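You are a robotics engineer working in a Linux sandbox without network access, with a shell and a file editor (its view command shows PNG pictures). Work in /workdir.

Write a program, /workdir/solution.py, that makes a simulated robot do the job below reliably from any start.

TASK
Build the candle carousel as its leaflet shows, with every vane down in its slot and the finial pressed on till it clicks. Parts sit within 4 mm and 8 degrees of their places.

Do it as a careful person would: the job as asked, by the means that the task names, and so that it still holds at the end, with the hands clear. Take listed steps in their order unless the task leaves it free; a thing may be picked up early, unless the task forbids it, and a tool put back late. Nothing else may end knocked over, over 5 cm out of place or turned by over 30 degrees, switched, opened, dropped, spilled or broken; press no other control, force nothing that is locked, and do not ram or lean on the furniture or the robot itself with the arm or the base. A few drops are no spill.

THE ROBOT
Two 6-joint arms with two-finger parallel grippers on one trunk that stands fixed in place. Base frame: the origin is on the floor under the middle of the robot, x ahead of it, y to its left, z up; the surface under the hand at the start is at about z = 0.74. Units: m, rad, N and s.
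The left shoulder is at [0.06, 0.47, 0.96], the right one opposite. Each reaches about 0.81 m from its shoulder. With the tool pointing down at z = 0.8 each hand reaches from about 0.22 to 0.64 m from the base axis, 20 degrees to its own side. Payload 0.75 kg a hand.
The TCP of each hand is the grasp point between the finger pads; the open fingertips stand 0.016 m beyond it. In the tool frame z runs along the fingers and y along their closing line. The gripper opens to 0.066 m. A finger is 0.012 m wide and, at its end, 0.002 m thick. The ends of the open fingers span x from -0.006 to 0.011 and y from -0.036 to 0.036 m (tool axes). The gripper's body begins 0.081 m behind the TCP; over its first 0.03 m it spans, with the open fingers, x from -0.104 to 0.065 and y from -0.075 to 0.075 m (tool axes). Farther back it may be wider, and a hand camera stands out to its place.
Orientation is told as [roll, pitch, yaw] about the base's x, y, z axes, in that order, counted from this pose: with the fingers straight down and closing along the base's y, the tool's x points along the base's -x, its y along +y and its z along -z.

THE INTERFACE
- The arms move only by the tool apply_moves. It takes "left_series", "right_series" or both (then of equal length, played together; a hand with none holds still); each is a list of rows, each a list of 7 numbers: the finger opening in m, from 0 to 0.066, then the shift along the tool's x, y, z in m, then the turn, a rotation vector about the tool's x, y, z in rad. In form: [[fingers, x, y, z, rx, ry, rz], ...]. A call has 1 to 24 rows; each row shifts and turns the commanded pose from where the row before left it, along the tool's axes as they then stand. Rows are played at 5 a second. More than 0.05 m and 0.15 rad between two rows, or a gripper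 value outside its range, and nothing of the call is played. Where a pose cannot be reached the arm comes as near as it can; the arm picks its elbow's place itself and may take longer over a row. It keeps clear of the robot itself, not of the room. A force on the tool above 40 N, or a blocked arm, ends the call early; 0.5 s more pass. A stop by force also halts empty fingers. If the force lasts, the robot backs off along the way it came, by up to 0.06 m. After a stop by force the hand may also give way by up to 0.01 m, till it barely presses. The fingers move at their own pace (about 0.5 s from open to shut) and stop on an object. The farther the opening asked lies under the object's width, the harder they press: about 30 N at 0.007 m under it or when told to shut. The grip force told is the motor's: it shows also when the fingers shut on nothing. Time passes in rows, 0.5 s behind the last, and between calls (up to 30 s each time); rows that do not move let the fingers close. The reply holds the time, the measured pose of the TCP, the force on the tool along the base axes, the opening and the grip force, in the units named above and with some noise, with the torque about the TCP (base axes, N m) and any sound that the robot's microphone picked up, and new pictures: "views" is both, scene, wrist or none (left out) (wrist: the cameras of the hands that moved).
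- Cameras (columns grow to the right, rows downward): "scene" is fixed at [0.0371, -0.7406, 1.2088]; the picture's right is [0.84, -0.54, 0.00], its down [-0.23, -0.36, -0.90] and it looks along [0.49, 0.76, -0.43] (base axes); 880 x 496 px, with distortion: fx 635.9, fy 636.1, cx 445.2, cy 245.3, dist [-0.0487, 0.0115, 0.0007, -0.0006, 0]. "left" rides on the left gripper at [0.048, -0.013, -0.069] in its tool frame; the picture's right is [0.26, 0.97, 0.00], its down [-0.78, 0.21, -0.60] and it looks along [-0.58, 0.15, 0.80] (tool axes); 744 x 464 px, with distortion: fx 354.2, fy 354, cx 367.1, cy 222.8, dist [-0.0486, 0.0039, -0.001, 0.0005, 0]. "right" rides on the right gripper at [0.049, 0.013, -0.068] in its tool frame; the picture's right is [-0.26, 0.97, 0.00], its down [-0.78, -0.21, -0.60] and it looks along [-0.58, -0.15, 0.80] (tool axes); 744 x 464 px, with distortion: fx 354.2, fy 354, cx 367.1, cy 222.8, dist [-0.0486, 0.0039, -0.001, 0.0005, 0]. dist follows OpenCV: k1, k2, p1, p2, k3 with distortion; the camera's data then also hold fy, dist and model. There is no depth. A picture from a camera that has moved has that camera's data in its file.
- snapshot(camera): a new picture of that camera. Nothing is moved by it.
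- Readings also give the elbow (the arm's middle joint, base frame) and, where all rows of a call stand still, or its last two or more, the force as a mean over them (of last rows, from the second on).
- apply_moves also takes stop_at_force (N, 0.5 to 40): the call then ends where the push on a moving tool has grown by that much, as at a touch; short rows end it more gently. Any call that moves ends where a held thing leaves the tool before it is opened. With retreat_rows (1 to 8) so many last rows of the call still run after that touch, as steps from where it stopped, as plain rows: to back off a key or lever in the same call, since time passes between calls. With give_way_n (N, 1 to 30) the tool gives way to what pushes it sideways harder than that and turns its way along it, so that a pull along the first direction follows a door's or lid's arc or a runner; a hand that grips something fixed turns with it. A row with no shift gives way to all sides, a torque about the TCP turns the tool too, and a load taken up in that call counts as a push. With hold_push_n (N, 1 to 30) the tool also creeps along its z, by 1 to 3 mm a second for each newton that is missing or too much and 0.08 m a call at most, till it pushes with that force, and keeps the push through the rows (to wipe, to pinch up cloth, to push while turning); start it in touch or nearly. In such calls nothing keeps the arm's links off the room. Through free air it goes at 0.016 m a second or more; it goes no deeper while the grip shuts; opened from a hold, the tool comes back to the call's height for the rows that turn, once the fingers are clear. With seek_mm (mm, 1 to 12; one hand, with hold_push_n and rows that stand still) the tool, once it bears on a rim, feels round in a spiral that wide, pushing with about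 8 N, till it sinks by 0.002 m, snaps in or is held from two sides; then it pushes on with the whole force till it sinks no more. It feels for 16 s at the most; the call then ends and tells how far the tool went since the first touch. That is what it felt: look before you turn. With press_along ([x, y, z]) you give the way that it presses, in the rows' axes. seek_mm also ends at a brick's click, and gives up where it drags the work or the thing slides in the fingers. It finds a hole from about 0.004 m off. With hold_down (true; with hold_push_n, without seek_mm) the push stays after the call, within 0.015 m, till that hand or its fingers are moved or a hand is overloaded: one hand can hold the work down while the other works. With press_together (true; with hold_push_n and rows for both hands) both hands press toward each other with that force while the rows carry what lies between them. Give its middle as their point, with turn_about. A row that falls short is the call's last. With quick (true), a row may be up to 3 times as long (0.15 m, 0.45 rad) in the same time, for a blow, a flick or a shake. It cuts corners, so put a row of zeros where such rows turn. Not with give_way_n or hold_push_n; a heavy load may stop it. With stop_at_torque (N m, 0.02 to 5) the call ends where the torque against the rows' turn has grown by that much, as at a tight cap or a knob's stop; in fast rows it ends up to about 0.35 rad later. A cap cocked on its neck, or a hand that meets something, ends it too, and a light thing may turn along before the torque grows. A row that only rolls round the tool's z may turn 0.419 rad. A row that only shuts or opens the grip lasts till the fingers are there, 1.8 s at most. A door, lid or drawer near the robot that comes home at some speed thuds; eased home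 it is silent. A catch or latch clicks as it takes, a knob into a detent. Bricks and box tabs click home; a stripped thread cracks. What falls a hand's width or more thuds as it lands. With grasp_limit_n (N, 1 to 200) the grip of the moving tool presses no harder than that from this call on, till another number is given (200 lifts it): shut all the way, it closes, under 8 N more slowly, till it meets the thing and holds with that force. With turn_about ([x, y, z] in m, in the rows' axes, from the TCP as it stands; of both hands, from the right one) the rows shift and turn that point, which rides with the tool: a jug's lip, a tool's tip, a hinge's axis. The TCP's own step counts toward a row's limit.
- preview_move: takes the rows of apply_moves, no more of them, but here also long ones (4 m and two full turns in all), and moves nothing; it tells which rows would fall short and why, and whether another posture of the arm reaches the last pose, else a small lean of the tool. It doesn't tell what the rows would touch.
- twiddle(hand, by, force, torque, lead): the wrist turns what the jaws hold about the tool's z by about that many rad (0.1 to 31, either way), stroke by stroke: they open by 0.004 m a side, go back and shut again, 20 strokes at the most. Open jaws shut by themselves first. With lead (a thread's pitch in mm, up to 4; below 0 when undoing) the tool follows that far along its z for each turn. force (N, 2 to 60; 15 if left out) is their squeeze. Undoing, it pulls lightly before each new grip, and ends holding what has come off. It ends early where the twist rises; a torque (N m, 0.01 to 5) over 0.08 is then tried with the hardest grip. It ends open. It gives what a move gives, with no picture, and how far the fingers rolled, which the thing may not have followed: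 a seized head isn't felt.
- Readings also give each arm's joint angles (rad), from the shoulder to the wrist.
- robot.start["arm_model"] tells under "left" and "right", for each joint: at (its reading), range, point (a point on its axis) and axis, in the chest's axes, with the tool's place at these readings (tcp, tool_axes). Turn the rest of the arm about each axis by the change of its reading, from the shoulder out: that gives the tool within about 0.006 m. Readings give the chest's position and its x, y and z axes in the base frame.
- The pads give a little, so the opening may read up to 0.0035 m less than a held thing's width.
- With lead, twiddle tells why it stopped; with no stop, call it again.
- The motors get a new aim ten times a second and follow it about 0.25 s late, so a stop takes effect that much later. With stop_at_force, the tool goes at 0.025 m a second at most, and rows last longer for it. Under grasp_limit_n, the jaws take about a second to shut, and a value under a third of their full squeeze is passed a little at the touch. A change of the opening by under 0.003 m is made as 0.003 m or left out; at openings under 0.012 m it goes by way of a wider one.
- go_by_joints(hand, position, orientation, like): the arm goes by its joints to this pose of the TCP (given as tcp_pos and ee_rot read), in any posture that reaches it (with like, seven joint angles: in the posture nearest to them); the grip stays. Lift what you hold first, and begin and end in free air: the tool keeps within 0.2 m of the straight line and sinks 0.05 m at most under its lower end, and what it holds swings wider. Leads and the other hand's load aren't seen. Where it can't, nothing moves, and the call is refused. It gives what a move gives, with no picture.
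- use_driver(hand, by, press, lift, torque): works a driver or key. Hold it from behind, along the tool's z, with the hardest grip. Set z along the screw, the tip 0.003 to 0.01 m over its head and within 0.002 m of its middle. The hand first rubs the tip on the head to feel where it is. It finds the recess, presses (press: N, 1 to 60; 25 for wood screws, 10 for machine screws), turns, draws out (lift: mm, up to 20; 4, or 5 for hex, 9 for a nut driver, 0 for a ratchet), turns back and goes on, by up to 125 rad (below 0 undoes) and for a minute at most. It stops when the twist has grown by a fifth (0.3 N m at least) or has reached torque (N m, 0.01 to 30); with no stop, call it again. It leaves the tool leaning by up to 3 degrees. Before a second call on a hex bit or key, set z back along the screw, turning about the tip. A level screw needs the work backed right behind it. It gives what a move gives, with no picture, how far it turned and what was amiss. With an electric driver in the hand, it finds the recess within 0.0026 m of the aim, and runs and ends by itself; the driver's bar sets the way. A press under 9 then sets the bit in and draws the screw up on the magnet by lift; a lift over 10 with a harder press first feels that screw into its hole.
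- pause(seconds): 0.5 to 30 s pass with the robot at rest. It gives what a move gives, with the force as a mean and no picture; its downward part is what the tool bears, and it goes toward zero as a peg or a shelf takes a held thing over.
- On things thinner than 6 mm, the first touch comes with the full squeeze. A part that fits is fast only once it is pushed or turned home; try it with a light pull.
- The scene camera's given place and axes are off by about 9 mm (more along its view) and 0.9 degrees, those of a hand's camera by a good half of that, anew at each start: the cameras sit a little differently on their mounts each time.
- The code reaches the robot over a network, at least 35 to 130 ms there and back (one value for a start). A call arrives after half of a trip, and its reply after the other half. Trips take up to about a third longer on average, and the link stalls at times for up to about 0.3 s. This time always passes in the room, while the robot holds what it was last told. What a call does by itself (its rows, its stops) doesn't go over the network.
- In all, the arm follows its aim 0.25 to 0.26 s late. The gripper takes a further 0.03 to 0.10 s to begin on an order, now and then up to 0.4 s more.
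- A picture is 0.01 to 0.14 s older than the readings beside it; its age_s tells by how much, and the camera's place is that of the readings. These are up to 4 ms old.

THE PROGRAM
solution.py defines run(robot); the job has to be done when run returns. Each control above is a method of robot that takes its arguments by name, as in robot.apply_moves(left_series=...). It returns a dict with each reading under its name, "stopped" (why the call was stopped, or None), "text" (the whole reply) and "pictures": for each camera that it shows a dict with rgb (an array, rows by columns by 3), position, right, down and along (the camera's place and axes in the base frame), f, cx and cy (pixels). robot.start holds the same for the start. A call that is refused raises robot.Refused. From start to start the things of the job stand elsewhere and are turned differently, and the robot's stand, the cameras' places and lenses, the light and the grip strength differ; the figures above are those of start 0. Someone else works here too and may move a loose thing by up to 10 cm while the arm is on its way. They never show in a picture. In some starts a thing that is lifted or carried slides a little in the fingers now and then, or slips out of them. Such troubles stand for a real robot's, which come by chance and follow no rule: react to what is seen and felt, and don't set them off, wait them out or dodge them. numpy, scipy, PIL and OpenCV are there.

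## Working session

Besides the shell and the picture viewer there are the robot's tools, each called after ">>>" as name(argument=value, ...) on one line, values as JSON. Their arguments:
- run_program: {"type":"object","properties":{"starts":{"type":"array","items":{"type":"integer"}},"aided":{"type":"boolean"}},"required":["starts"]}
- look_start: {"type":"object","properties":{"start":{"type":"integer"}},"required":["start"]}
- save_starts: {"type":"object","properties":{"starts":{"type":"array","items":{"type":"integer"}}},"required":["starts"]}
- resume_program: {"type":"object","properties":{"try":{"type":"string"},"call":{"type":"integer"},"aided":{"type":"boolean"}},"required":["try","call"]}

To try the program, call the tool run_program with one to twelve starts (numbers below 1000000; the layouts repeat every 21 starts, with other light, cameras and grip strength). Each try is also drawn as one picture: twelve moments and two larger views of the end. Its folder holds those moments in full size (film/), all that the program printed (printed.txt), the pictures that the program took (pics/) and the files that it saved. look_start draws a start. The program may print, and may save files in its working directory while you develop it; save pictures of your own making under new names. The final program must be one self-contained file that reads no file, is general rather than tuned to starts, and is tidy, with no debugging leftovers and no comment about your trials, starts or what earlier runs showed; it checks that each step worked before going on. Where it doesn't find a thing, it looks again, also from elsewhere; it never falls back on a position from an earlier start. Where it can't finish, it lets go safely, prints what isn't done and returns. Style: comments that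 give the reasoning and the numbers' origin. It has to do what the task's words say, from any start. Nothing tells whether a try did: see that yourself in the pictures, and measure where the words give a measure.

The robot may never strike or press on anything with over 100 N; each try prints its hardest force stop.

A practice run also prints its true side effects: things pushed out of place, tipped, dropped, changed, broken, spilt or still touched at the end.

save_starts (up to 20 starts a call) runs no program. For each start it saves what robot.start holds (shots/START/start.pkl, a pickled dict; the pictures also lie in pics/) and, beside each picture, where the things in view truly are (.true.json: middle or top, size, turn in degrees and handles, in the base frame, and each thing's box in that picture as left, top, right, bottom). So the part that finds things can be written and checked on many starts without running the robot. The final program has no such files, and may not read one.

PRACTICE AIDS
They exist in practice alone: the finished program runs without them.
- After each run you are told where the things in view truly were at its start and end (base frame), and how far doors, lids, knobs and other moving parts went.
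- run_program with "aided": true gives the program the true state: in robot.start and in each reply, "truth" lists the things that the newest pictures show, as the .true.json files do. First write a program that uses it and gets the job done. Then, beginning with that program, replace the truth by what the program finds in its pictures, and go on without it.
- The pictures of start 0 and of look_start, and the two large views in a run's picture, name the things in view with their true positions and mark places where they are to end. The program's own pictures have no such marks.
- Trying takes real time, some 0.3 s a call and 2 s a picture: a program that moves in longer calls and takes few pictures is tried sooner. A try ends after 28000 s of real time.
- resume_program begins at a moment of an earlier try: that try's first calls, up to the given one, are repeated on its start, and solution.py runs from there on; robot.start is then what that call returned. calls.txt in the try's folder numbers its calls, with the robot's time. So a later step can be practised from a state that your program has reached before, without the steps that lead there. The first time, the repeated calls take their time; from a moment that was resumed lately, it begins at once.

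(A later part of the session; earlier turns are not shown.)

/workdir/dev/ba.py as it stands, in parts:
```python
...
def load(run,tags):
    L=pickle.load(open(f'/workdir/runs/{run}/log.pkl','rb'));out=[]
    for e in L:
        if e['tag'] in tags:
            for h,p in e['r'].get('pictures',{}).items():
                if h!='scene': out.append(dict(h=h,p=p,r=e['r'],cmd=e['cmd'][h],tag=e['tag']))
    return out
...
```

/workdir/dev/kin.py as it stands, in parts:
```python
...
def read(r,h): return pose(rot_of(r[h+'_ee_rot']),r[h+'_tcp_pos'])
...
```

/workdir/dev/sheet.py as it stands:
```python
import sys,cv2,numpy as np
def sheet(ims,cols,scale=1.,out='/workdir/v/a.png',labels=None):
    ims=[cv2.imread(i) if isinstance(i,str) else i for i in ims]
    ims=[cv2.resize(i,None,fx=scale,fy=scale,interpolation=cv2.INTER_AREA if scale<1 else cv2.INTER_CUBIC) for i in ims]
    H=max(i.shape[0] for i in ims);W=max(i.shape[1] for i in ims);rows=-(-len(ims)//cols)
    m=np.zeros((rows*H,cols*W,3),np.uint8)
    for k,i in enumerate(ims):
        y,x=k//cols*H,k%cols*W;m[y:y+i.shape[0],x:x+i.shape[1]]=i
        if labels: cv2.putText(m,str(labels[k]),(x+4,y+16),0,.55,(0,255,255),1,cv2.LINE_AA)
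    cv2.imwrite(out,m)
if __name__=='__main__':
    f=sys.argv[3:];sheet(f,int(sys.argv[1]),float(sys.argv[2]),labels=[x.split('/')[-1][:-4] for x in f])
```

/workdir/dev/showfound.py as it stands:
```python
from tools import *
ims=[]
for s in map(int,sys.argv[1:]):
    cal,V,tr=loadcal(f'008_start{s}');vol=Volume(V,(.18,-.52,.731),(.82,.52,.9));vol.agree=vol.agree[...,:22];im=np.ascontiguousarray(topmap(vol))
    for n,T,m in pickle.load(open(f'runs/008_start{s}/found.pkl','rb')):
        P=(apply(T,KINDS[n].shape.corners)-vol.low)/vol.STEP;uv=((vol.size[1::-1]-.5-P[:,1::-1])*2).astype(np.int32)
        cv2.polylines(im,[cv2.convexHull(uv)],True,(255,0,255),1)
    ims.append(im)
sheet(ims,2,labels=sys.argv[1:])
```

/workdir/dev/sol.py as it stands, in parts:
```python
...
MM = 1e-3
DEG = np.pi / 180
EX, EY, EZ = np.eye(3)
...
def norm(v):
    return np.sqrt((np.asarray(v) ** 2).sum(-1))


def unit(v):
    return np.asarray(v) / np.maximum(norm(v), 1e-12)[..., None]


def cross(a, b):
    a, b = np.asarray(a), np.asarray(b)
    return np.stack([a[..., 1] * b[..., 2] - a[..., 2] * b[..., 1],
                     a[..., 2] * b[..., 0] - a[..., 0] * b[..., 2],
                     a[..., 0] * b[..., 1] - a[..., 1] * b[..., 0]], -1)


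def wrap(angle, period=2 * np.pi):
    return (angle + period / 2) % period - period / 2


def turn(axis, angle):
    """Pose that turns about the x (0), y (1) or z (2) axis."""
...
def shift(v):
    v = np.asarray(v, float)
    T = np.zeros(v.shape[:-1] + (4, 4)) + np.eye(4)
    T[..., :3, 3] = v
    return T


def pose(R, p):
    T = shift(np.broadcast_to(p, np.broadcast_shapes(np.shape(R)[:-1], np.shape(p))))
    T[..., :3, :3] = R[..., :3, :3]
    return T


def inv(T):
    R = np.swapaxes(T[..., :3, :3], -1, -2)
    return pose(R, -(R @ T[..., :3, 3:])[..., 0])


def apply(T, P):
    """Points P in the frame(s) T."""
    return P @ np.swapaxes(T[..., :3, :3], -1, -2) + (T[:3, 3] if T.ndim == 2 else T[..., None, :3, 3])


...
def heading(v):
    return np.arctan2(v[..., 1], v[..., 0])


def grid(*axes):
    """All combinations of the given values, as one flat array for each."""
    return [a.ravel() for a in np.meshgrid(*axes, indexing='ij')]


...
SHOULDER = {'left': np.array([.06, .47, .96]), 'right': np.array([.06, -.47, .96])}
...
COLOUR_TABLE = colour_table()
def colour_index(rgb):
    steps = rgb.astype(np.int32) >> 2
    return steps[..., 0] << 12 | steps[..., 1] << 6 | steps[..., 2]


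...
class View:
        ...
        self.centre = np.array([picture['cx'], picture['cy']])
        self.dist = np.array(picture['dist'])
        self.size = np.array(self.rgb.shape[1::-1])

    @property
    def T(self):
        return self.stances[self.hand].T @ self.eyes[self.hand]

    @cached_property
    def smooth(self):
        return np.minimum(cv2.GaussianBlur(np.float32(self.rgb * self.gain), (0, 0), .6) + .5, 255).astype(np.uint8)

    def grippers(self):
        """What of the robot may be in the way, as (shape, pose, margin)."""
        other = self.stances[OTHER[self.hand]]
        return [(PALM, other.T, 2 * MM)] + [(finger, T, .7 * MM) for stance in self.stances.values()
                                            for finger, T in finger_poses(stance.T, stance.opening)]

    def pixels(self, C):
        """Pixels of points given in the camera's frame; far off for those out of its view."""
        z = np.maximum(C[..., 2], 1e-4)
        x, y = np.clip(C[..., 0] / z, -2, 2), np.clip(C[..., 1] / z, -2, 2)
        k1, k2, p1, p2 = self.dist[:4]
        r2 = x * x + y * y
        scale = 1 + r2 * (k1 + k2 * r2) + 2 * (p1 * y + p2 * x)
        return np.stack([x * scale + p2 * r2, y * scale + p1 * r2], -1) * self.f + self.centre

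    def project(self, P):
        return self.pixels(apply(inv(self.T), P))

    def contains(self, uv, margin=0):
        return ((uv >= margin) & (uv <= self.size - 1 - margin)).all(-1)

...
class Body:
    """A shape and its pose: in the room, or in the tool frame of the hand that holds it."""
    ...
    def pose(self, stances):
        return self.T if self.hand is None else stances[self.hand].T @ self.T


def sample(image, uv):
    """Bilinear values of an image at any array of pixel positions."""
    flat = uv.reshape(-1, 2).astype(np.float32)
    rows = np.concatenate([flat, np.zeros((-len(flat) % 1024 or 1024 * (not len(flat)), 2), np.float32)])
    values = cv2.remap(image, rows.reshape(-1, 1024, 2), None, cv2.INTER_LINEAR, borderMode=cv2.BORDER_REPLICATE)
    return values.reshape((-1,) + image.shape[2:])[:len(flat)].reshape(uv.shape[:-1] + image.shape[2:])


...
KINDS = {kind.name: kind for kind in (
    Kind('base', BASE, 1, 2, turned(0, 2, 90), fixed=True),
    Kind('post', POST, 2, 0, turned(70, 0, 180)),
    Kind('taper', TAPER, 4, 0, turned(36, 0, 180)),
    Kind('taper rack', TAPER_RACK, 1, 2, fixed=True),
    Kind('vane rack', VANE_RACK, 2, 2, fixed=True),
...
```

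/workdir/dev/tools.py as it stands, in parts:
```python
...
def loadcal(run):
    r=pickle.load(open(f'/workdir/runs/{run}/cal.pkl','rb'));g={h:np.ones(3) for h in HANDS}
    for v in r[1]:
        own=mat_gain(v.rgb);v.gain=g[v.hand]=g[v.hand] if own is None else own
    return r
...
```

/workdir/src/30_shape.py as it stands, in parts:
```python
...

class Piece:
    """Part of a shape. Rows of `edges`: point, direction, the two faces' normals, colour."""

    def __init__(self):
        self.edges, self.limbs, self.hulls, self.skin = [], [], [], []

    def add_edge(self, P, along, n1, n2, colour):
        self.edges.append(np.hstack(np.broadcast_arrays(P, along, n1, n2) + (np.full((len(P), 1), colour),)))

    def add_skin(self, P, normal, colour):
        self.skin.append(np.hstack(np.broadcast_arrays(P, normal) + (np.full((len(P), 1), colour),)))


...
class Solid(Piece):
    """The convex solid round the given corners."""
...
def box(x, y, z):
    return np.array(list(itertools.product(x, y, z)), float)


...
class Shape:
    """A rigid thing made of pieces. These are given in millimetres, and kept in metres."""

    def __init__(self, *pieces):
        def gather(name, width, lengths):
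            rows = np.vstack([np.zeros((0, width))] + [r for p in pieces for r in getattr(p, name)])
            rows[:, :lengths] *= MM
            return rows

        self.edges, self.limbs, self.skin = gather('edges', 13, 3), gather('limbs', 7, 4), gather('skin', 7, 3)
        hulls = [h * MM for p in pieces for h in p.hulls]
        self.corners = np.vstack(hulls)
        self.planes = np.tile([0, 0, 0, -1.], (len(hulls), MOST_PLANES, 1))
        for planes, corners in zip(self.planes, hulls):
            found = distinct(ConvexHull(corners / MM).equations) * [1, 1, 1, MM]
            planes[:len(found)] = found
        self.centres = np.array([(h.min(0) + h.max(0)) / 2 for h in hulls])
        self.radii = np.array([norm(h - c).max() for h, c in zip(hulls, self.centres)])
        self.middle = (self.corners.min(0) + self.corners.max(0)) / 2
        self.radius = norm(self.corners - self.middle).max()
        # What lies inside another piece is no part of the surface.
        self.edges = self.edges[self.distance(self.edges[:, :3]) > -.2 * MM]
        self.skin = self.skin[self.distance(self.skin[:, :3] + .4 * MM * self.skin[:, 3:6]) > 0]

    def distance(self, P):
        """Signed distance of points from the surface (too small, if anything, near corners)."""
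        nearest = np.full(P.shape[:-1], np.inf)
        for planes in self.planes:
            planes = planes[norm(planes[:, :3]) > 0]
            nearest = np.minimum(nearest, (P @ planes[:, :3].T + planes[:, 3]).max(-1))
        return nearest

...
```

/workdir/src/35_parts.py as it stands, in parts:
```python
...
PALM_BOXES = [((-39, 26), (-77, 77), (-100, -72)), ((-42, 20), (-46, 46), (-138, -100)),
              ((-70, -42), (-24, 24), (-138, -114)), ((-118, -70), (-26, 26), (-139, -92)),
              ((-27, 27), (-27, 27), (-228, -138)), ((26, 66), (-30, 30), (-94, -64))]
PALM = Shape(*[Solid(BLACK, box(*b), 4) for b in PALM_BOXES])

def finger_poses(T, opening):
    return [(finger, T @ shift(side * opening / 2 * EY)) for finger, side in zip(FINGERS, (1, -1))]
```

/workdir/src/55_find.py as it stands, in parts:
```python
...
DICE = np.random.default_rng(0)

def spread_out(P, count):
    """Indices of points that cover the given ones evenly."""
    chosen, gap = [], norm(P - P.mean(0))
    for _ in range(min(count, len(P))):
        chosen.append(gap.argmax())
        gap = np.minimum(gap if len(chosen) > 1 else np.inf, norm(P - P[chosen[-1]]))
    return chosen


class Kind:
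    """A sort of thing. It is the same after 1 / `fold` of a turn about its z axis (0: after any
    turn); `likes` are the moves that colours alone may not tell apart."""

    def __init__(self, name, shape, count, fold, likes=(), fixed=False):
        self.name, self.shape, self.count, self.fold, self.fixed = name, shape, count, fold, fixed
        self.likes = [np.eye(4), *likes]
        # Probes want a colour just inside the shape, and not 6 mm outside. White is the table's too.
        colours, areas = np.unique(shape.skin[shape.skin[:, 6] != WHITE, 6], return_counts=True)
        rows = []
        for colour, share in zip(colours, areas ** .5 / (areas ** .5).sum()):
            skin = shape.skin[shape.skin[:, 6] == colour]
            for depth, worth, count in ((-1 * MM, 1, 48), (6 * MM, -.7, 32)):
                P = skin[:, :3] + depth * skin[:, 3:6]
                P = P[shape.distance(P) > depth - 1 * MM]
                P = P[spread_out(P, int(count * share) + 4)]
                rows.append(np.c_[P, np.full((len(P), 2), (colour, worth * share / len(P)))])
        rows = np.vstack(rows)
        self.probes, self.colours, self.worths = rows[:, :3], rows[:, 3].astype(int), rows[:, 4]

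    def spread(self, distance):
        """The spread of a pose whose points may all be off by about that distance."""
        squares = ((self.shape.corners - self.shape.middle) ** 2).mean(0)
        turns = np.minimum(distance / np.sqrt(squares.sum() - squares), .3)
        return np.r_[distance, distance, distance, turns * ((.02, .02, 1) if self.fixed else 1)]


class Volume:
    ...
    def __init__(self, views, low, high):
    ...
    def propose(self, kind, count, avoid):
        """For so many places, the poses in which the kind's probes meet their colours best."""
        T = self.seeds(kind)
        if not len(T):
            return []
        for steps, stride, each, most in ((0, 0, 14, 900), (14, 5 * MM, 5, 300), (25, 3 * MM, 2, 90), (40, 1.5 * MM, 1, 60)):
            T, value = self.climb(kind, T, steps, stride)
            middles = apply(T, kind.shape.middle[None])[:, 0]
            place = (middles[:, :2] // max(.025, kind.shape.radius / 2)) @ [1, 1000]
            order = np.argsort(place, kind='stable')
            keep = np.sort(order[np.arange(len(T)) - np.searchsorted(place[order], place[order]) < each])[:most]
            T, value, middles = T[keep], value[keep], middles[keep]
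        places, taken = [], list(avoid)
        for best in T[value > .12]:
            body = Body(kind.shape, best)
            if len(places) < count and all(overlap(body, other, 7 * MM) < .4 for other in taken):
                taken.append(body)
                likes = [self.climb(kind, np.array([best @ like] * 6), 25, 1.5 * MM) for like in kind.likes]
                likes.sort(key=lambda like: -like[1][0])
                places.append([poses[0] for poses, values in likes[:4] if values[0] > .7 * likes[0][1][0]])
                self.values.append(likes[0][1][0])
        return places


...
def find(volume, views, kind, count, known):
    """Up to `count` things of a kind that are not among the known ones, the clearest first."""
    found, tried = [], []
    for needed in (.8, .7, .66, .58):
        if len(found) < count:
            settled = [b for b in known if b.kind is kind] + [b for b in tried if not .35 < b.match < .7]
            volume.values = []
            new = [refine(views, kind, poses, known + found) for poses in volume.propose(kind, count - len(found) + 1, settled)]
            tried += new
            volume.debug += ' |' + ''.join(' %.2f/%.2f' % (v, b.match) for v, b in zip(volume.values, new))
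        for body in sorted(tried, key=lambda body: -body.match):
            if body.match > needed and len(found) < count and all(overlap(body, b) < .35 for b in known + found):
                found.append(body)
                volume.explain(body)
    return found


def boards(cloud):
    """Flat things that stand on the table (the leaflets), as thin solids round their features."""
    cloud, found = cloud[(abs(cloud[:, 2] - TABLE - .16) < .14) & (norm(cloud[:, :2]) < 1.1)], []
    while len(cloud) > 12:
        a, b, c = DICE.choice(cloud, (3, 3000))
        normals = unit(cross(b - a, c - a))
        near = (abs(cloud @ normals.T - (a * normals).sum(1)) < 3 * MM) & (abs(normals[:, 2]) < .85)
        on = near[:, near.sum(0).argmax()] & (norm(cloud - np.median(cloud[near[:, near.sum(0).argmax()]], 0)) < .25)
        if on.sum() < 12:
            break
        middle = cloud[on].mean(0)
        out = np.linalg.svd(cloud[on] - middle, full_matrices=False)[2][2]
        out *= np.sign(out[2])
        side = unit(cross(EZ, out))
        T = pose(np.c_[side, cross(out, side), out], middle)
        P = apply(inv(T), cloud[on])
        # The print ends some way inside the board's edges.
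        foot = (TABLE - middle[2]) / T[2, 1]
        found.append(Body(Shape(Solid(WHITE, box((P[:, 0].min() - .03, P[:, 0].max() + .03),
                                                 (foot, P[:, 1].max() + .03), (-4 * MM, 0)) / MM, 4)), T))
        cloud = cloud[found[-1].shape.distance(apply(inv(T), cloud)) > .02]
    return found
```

View /workdir/start0/pics/000_scene.png

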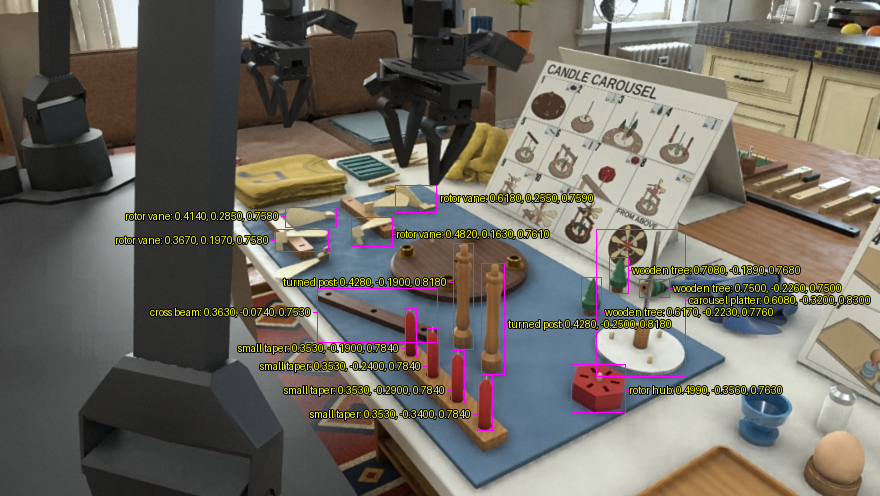

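```bash
cd /workdir; cat > dev/listfound.py <<'E'
from tools import *
for s in range(12):
    F=pickle.load(open(f'runs/008_start{s}/found.pkl','rb'));o=[]
    for n,T,m in F:
        if n in('taper',): 
            if T[2,2]>.9: continue
        if 'rack' in n: continue
        o.append('%s(%.2f,%.2f,%.3f z%.1f%s)'%(n[:4],*T[:3,3],T[2,2],' x%.1f h%d'%(T[2,0],heading(T[:3,0])/DEG) if n=='vane' else ' h%d'%(heading(T[:3,0])/DEG) if n in('base','beam') else ''))
    print(s,' '.join(o))
E
./py dev/listfound.py; ./py dev/showfound.py 0 1 2 3 4 5; ls v
```

```text
0 base(0.53,-0.02,0.750 z1.0 h-179) post(0.42,-0.19,0.750 z1.0) post(0.42,-0.25,0.750 z1.0) tape(0.35,-0.19,0.815 z-1.0) plat(0.61,-0.32,0.751 z1.0) hub(0.50,-0.35,0.751 z1.0) beam(0.36,-0.07,0.760 z-1.0 h24) tree(0.72,-0.22,0.761 z-0.3) tree(0.70,-0.19,0.743 z1.0) tree(0.61,-0.22,0.751 z1.0) fini(0.59,0.34,0.757 z0.1) vane(0.32,0.20,0.762 z0.9 x-0.2 h0) vane(0.44,0.15,0.762 z0.9 x-0.1 h21) vane(0.45,0.29,0.754 z0.1 x0.1 h176) vane(0.37,0.11,0.769 z-0.9 x-0.1 h-174) vane(0.62,0.22,0.755 z0.0 x0.2 h101) vane(0.50,0.23,0.766 z1.0 x-0.0 h0)
1 base(0.44,0.13,0.748 z1.0 h-179) post(0.33,-0.10,0.747 z1.0) post(0.33,-0.04,0.748 z1.0) plat(0.52,-0.11,0.749 z1.0) hub(0.36,-0.24,0.747 z1.0) beam(0.25,0.07,0.748 z1.0 h-17) tree(0.59,0.05,0.750 z0.1) tree(0.61,0.18,0.740 z1.0) tree(0.43,-0.04,0.748 z1.0) fini(0.21,0.37,0.743 z0.6) vane(0.49,0.26,0.753 z0.1 x0.1 h167) vane(0.25,0.31,0.789 z-1.0 x-0.0 h0) vane(0.38,0.49,0.753 z0.1 x0.1 h-103) vane(0.20,0.22,0.751 z0.1 x0.2 h4) vane(0.30,0.47,0.752 z0.1 x0.1 h-100)
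2 base(0.49,0.03,0.748 z1.0 h0) post(0.38,-0.14,0.747 z1.0) post(0.38,-0.20,0.748 z1.0) plat(0.62,-0.33,0.747 z1.0) hub(0.46,-0.28,0.747 z1.0) beam(0.31,0.03,0.748 z1.0 h0) tree(0.66,-0.07,0.738 z1.0) tree(0.66,-0.15,0.738 z1.0) tree(0.60,-0.12,0.747 z1.0) fini(0.44,0.18,0.754 z0.1) vane(0.51,0.21,0.751 z0.2 x0.1 h67) vane(0.39,0.23,0.759 z0.9 x-0.1 h0) vane(0.34,0.28,0.751 z0.1 x0.2 h-110) vane(0.49,0.37,0.759 z0.9 x-0.1 h-155) vane(0.67,0.21,0.752 z0.9 x-0.3 h94) vane(0.62,0.36,0.750 z0.1 x0.2 h-153)
3 base(0.49,0.03,0.748 z1.0 h0) post(0.38,-0.14,0.749 z1.0) post(0.38,-0.20,0.749 z1.0) tape(0.30,-0.24,0.814 z-1.0) plat(0.53,-0.31,0.749 z1.0) hub(0.42,-0.32,0.748 z1.0) beam(0.28,-0.02,0.749 z1.0 h-14) tree(0.63,-0.18,0.748 z1.0) tree(0.65,-0.03,0.740 z1.0) tree(0.50,-0.12,0.749 z1.0) fini(0.56,0.28,0.756 z0.1) vane(0.35,0.34,0.753 z0.2 x0.1 h30) vane(0.54,0.22,0.753 z0.1 x0.1 h-147) vane(0.27,0.25,0.753 z-0.0 x0.2 h-93) vane(0.40,0.26,0.753 z0.1 x0.1 h-77) vane(0.49,0.39,0.752 z0.2 x0.1 h-37) vane(0.45,0.28,0.765 z1.0 x-0.0 h0)
4 base(0.49,0.03,0.747 z1.0 h0) post(0.38,-0.14,0.747 z1.0) post(0.38,-0.20,0.747 z1.0) tape(0.30,-0.14,0.810 z-1.0) plat(0.55,-0.33,0.748 z1.0) hub(0.42,-0.33,0.746 z1.0) beam(0.27,-0.06,0.746 z1.0 h178) tree(0.63,-0.08,0.746 z1.0) tree(0.56,-0.16,0.747 z1.0) tree(0.51,-0.13,0.747 z1.0) fini(0.63,0.16,0.755 z-0.3) vane(0.59,0.39,0.756 z0.7 x-0.3 h-52) vane(0.50,0.17,0.751 z0.1 x0.1 h54) vane(0.51,0.34,0.760 z1.0 x-0.2 h146) vane(0.39,0.21,0.759 z0.9 x-0.1 h1) vane(0.40,0.36,0.750 z0.1 x0.1 h-95) vane(0.34,0.21,0.756 z0.8 x-0.0 h-172)
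5 base(0.43,0.08,0.748 z1.0 h0) post(0.32,-0.15,0.747 z1.0) post(0.32,-0.09,0.748 z1.0) plat(0.55,-0.26,0.747 z1.0) hub(0.37,-0.29,0.748 z1.0) beam(0.28,0.11,0.747 z1.0 h176) tree(0.59,0.17,0.748 z0.3) tree(0.51,-0.07,0.747 z1.0) tree(0.47,-0.13,0.748 z1.0) fini(0.36,0.22,0.755 z0.1) vane(0.22,0.38,0.760 z0.8 x-0.1 h-68) vane(0.35,0.29,0.753 z0.2 x0.1 h83) vane(0.40,0.26,0.765 z1.0 x-0.0 h0) vane(0.50,0.41,0.754 z0.1 x0.1 h-139) vane(0.32,0.24,0.752 z0.0 x0.2 h176)
6 base(0.44,0.08,0.748 z1.0 h0) post(0.33,-0.15,0.748 z1.0) post(0.33,-0.09,0.748 z1.0) plat(0.57,-0.20,0.750 z1.0) hub(0.42,-0.27,0.748 z1.0) beam(0.23,0.09,0.750 z0.9 h-5) tree(0.62,0.00,0.740 z1.0) tree(0.30,0.07,0.748 z1.0) tree(0.60,0.05,0.740 z1.0) fini(0.51,0.43,0.777 z-0.8) vane(0.45,0.39,0.759 z0.8 x-0.1 h141) vane(0.25,0.33,0.764 z1.0 x-0.0 h0) vane(0.58,0.38,0.751 z-0.1 x0.2 h-140) vane(0.32,0.42,0.759 z0.9 x-0.1 h-169) vane(0.40,0.26,0.764 z1.0 x-0.0 h0) vane(0.29,0.24,0.752 z0.2 x0.1 h-13)
7 base(0.48,0.03,0.747 z1.0 h0) post(0.37,-0.14,0.746 z1.0) post(0.37,-0.20,0.746 z1.0) plat(0.56,-0.20,0.747 z1.0) hub(0.62,-0.34,0.746 z1.0) beam(0.28,-0.02,0.758 z-1.0 h179) tree(0.62,-0.10,0.746 z1.0) tree(0.64,0.05,0.738 z1.0) tree(0.34,-0.07,0.747 z1.0) fini(0.56,0.23,0.754 z0.1) vane(0.44,0.35,0.764 z1.0 x-0.0 h0) vane(0.30,0.28,0.765 z1.0 x-0.0 h0) vane(0.51,0.21,0.760 z0.9 x-0.1 h161) vane(0.54,0.28,0.752 z0.1 x0.2 h171) vane(0.37,0.36,0.753 z0.1 x0.2 h-140) vane(0.65,0.22,0.744 z0.2 x0.2 h-99)
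8 base(0.49,0.03,0.748 z1.0 h-179) post(0.38,-0.14,0.748 z1.0) post(0.38,-0.20,0.748 z1.0) tape(0.30,-0.14,0.813 z-1.0) tape(0.30,-0.19,0.813 z-1.0) plat(0.57,-0.29,0.748 z1.0) hub(0.38,-0.34,0.747 z1.0) beam(0.31,-0.01,0.758 z-1.0 h-21) tree(0.65,0.08,0.754 z-0.1) tree(0.63,-0.09,0.747 z1.0) tree(0.26,-0.16,0.748 z1.0) fini(0.61,0.22,0.753 z0.1) vane(0.45,0.21,0.764 z1.0 x-0.0 h0) vane(0.37,0.21,0.753 z0.2 x0.1 h65) vane(0.47,0.40,0.751 z0.2 x0.2 h-77) vane(0.38,0.38,0.751 z-0.0 x0.2 h-147) vane(0.32,0.21,0.771 z0.8 x-0.5 h-168) vane(0.66,0.36,0.743 z-0.0 x0.1 h-103)
9 base(0.49,0.03,0.746 z1.0 h179) post(0.38,-0.14,0.745 z1.0) post(0.38,-0.20,0.745 z1.0) plat(0.55,-0.30,0.745 z1.0) hub(0.37,-0.28,0.745 z1.0) beam(0.33,0.05,0.746 z1.0 h-5) tree(0.58,-0.16,0.744 z1.0) tree(0.62,-0.12,0.744 z1.0) tree(0.63,-0.16,0.744 z1.0) fini(0.65,0.34,0.747 z0.2) vane(0.41,0.16,0.750 z0.1 x0.1 h109) vane(0.27,0.38,0.758 z0.9 x-0.1 h-78) vane(0.62,0.16,0.748 z0.2 x0.1 h73) vane(0.43,0.36,0.755 z0.7 x-0.1 h-117) vane(0.25,0.25,0.748 z0.6 x-0.0 h-79) vane(0.63,0.24,0.754 z-0.7 x-0.0 h-86)
10 base(0.44,0.08,0.749 z1.0 h0) post(0.33,-0.15,0.749 z1.0) post(0.33,-0.09,0.749 z1.0) plat(0.51,-0.15,0.750 z1.0) hub(0.34,-0.22,0.749 z1.0) beam(0.27,0.08,0.749 z1.0 h-179) tree(0.60,0.08,0.749 z0.3) tree(0.58,0.18,0.749 z1.0) tree(0.41,-0.13,0.749 z1.0) fini(0.35,0.21,0.755 z0.1) vane(0.41,0.40,0.767 z1.0 x-0.0 h0) vane(0.51,0.33,0.753 z0.1 x0.1 h176) vane(0.52,0.27,0.754 z0.1 x0.1 h170) vane(0.35,0.33,0.755 z0.2 x0.1 h169) vane(0.29,0.29,0.754 z0.1 x0.1 h0) vane(0.26,0.40,0.791 z-1.0 x-0.0 h0)
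11 base(0.44,-0.07,0.749 z1.0 h0) post(0.33,-0.24,0.748 z1.0) post(0.33,-0.30,0.748 z1.0) plat(0.49,-0.41,0.749 z1.0) hub(0.38,-0.43,0.748 z1.0) beam(0.26,-0.07,0.749 z1.0 h179) tree(0.57,-0.10,0.749 z1.0) tree(0.57,-0.23,0.749 z1.0) tree(0.46,-0.24,0.749 z1.0) fini(0.51,0.09,0.755 z0.1) vane(0.40,0.18,0.765 z1.0 x-0.0 h0) vane(0.30,0.16,0.753 z0.2 x0.1 h-4) vane(0.25,0.25,0.765 z1.0 x-0.0 h0) vane(0.62,0.22,0.750 z0.7 x-0.0 h135) vane(0.34,0.06,0.753 z0.0 x0.2 h149) vane(0.53,0.11,0.753 z0.1 x0.1 h17)
a.png
scenes0.png
scenes12.png
scenes18.png
scenes6.png
```

View /workdir/v/a.png

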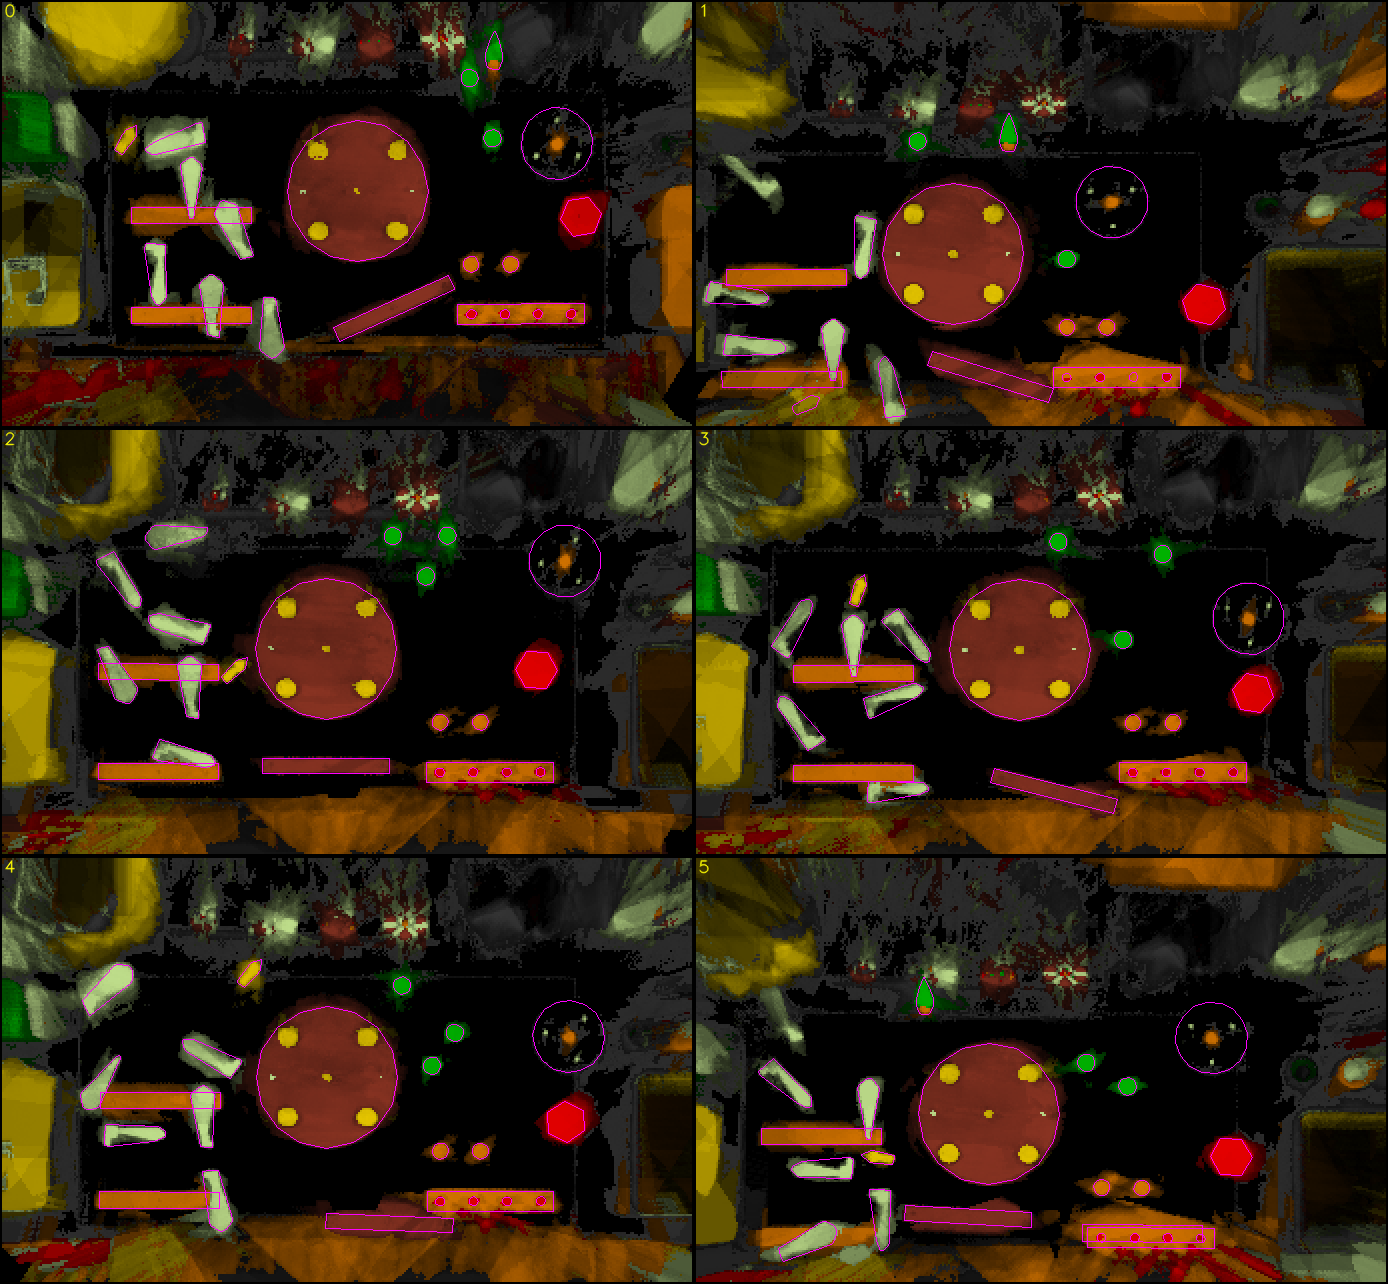

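```bash
cd /workdir; python - <<'E'
import re
def sub(f,a,b,n=1):
    s=open(f).read(); assert a in s,(f,a); open(f,'w').write(s.replace(a,b,n))
# spread_out moves to the shapes; clusters for collision tests
s=open('src/55_find.py').read()
i=s.index('def spread_out');j=s.index('class Kind')
so=s[i:j];s=s[:i]+s[j:]
s=s[:s.index('def boards')].rstrip()+'\n'
s=s.replace("                self.values.append(likes[0][1][0])\n","").replace("            volume.values = []\n","")
s=re.sub(r"            volume.debug \+=.*\n","",s)
open('src/55_find.py','w').write(s)
sub('src/30_shape.py','class Piece:',so+'class Piece:')
sub('src/30_shape.py',"""        hulls = [h * MM for p in pieces for h in p.hulls]
""","""        self.hulls = hulls = [h * MM for p in pieces for h in p.hulls]
""")
sub('src/30_shape.py',"    def __init__(self, *pieces):\n","    def __init__(self, *pieces, feelers=256):\n")
sub('src/30_shape.py',"        self.corners = np.vstack(hulls)\n","        self.corners, self.feelers = np.vstack(hulls), feelers\n")
sub('src/30_shape.py',"    def distance(self, P):",'''    @cached_property
    def bunches(self):
        """So many `feelers` spread over the surface, in bunches of 16, with their bounding balls."""
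        P = np.vstack([self.corners, self.edges[:, :3], self.skin[:, :3]])
        corners = np.unique(self.corners, axis=0)[:self.feelers // 4 * (not len(self.limbs))]
        P = np.vstack([corners, P[spread_out(P, self.feelers - len(corners))]])
        P = np.resize(P, (1, self.feelers, 3))
        while P.shape[1] > 16:
            P = np.array([B[np.argsort(B[:, np.ptp(B, axis=0).argmax()])] for B in P]).reshape(2 * len(P), -1, 3)
        centres = (P.min(1) + P.max(1)) / 2
        return P, centres, norm(P - centres[:, None]).max(1)

    def distance(self, P):''')
sub('src/35_parts.py',"PALM = Shape(*[Solid(BLACK, box(*b), 4) for b in PALM_BOXES])","""PALM = Shape(*[Solid(BLACK, box(*b), 4) for b in PALM_BOXES], feelers=512)
# Upper arm and forearm, in the frames after the second and third joint.
LINKS = {1: Shape(Solid(BLACK, box((-25, 80), (-45, 45), (110, 325)), 8), feelers=128),
         2: Shape(Solid(BLACK, box((-25, 25), (-35, 35), (-25, 290)), 8), feelers=128)}""")
sub('src/35_parts.py',"T @ shift(side * opening / 2 * EY))","T @ shift(np.multiply.outer(opening, side / 2 * EY)))")
E
cat > src/57_around.py <<'E'
# ---------------------------------------------------------------------------------------------
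# What stands around the kit
# ---------------------------------------------------------------------------------------------

def block(x, y, z, T=np.eye(4)):
    """A box that is only there to be kept clear of (metres)."""
    return Body(Shape(Solid(WHITE, box(x, y, z) / MM, 50)), T)


def find_mat(views, base):
    """The blue rectangle on which the base stands: the pose of its top's middle, and half its sides."""
    xs, ys = np.arange(-.5, .5, 4 * MM), np.arange(-.7, .7, 4 * MM)
    P = base.T[:3, 3] + np.c_[(*grid(xs, ys), np.zeros(len(xs) * len(ys)))]
    blue, seen = np.zeros(len(P)), np.zeros(len(P))
    for view in views:
        uv = view.project(P)
        inside = view.contains(uv)
        colours = COLOUR_TABLE[colour_index(sample(view.smooth, uv[inside]))] / 255
        blue[inside] += colours[:, BLUE]
        seen[inside] += 1 - colours[:, BLACK]
    on_mat = (blue > .5 * seen + .3) | (norm(P - base.T[:3, 3]) < .13)
    patches = ndimage.label(ndimage.binary_opening(on_mat.reshape(len(xs), -1), np.ones((5, 5))))[0]
    P = P[patches.ravel() == patches[len(xs) // 2, len(ys) // 2]]
    # The base stands square on the mat.
    T = pose(turn(2, wrap(heading(base.T[:3, 0]), np.pi)), base.T[:3, 3])
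    low, high = np.percentile(apply(inv(T), P), (1, 99), axis=0)
    return T @ shift((low + high) / 2), (high - low)[:2] / 1.96


def find_boards(cloud, table):
    """Flat things that lean on the table (the leaflets), as slabs round their features."""
    cloud, found = cloud[(abs(cloud[:, 2] - table - .17) < .15) & (norm(cloud[:, :2]) < 1.15)], []
    while len(cloud) > 15:
        a = DICE.choice(cloud, 4000)
        b, c = cloud[cKDTree(cloud).query(a, min(len(cloud), 120))[1][np.arange(len(a)), DICE.integers(
            1, min(len(cloud), 120), (2, len(a)))]]
        normals = unit(cross(b - a, c - a))
        near = (abs(cloud @ normals.T - (a * normals).sum(1)) < 2 * MM) & (abs(abs(normals[:, 2]) - .45) < .35)
        on = near[:, near.sum(0).argmax()]
        if on.sum() < 15:
            break
        for _ in range(4):
            on &= norm(cloud - np.median(cloud[on], 0)) < .3
            middle = cloud[on].mean(0)
            out = np.linalg.svd(cloud[on] - middle, full_matrices=False)[2][2]
            on = (abs((cloud - middle) @ out) < 2.5 * MM) & (norm(cloud - middle) < .3)
        out *= np.sign(out[2])
        side = unit(cross(EZ, out))
        T = pose(np.c_[side, cross(out, side), out], middle)
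        P = apply(inv(T), cloud)
        low, high = np.percentile(P[on], (2, 98), axis=0)
        if out[2] < .8 and (high - low)[:2].min() > .05:
            # The print ends some 4 cm inside a board's edges.
            found.append(block((low[0] - .04, high[0] + .04), ((table - middle[2]) / T[2, 1], high[1] + .04), (-.01, 0), T))
        cloud = cloud[(abs(P[:, 2]) > .02) | (norm(P) > .3)]
    return found


def surroundings(views, cloud, base):
    """What is known to be solid besides the kit, and where other things may lie unseen."""
    mat, (deep, wide) = find_mat(views, base)
    # The mat is 8 mm thick. The arms stand on a plate that ends 0.14 m ahead and 0.1 m above the table.
    solid = [block((-deep, deep), (-wide, wide), (-.02, 0), mat), block((-1, 1), (-1, 1), (-.2, -8 * MM), mat),
             block((-.3, .14), (-.7, .7), (.5, .85))]
    solid += [block((-.1, .13), (y - .08, y + .08), (.8, 1.03)) for _, y, _ in SHOULDER.values()]
    # Cups, cloths and the like begin about 4 cm from the mat's sides and are up to 8 cm high.
    doubtful = [block((-deep, .6), (side * (wide + .04), side), (-.02, .075), mat) for side in (1, -1)]
    doubtful.append(block((deep + .09, .6), (-1, 1), (-.02, .075), mat))
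    return solid + find_boards(cloud, mat[2, 3] - 8 * MM), doubtful
E
cat > dev/scene.py <<'E'
from tools import *
def load(s):
    cal,V,tr=loadcal(f'008_start{s}');B=[]
    for n,T,m in pickle.load(open(f'/workdir/runs/008_start{s}/found.pkl','rb')):
        if n=='taper' and T[2,2]<0: T=T@KINDS[n].likes[1]@shift([0,0,.004])
        if m>.62 and not(n=='vane' and T[2,2]<-.95): B.append(Body(KINDS[n].shape,T,kind=KINDS[n]))
    return cal,V,tr,B
if __name__=='__main__':
    import time
    np.set_printoptions(precision=3)
    for s in range(12):
        cal,V,tr,B=load(s);t=time.time();T,h=find_mat(V,B[0]);b=find_boards(cal.cloud,T[2,3]-.008)
        print(s,(T-B[0].T)[:2,3],h,len(cal.cloud),'%.1f'%(time.time()-t))
        for x in b:
            P=apply(x.T,x.shape.corners)-B[0].T[:3,3];print('    ',x.T[:3,2],P.min(0),P.max(0))
E
./py dev/scene.py
```

```text
Traceback (most recent call last):
  File "/workdir/dev/scene.py", line 12, in <module>
    cal,V,tr,B=load(s);t=time.time();T,h=find_mat(V,B[0]);b=find_boards(cal.cloud,T[2,3]-.008)
                                         ~~~~~~~~^^^^^^^^
  File "/workdir/dev/sol.py", line 1098, in find_mat
    T = pose(turn(2, wrap(heading(base.T[:3, 0]), np.pi)), base.T[:3, 3])
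  File "/workdir/dev/sol.py", line 59, in pose
    T = shift(np.broadcast_to(p, np.broadcast_shapes(np.shape(R)[:-1], np.shape(p))))
                                 ~~~~~~~~~~~~~~~~~~~^^^^^^^^^^^^^^^^^^^^^^^^^^^^^^^
ValueError: shape mismatch: objects cannot be broadcast to a single shape.  Mismatch is between arg 0 with shape (4,) and arg 1 with shape (3,).
```

```bash
cd /workdir; sed -i 's/np.broadcast_shapes(np.shape(R)\[:-1\], np.shape(p))/np.broadcast_shapes(R.shape[:-2] + (3,), np.shape(p))/' src/10_geom.py; ./py dev/scene.py
```

```text
0 [-0.037  0.   ] [0.185 0.367] 373 0.5
     [-0.869  0.005  0.494] [ 0.201 -0.195 -0.013] [0.374 0.249 0.278]
1 [-0.036 -0.002] [0.184 0.366] 613 0.4
     [-0.866 -0.003  0.5  ] [ 0.2   -0.203 -0.013] [0.374 0.238 0.276]
     [-0.865 -0.002  0.502] [ 0.221 -0.701 -0.013] [ 0.335 -0.392  0.173]
2 [-0.04  -0.002] [0.188 0.369] 617 0.5
     [-0.864  0.003  0.503] [ 0.201 -0.203 -0.013] [0.376 0.224 0.275]
     [-0.865  0.012  0.501] [ 0.216 -0.728 -0.013] [ 0.35  -0.392  0.201]
3 [-0.034 -0.   ] [0.182 0.363] 509 0.4
     [-0.866  0.002  0.5  ] [ 0.205 -0.184 -0.013] [0.379 0.265 0.277]
     [-0.864 -0.008  0.504] [ 0.218 -0.584 -0.013] [ 0.342 -0.389  0.186]
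4 [-0.038  0.002] [0.185 0.365] 528 0.4
     [-0.865  0.034  0.501] [ 0.2   -0.198 -0.013] [0.393 0.241 0.281]
5 [-0.038  0.002] [0.186 0.365] 456 0.4
     [-0.868  0.02   0.497] [ 0.184 -0.178 -0.013] [0.364 0.263 0.274]
     [-0.863  0.001  0.505] [ 0.217 -0.578 -0.013] [ 0.337 -0.392  0.181]
6 [-0.036 -0.006] [0.183 0.365] 565 0.4
     [-0.867 -0.011  0.499] [ 0.2   -0.199 -0.013] [0.372 0.257 0.266]
     [-0.866 -0.003  0.5  ] [ 0.222 -0.628 -0.013] [ 0.342 -0.39   0.183]
7 [-0.036 -0.002] [0.183 0.366] 480 0.3
     [-0.865  0.017  0.501] [ 0.208 -0.201 -0.013] [0.386 0.246 0.27 ]
8 [-0.038 -0.002] [0.186 0.365] 543 0.4
     [-0.866 -0.004  0.501] [ 0.218 -0.198 -0.013] [0.386 0.253 0.264]
     [-0.866 -0.014  0.5  ] [ 0.22  -0.55  -0.013] [ 0.339 -0.388  0.179]
9 [-0.042  0.002] [0.186 0.369] 486 0.3
     [-0.861  0.016  0.508] [ 0.201 -0.198 -0.013] [0.381 0.259 0.269]
     [-0.873  0.021  0.488] [ 0.218 -0.688 -0.013] [ 0.312 -0.393  0.132]
10 [-0.038 -0.008] [0.186 0.363] 585 0.4
     [-0.866 -0.041  0.499] [ 0.188 -0.189 -0.013] [0.381 0.269 0.275]
     [-0.868 -0.001  0.497] [ 0.22  -0.685 -0.013] [ 0.345 -0.391  0.193]
11 [-0.038  0.006] [0.185 0.365] 533 0.4
     [-0.865  0.055  0.498] [ 0.186 -0.203 -0.013] [0.378 0.252 0.262]
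```

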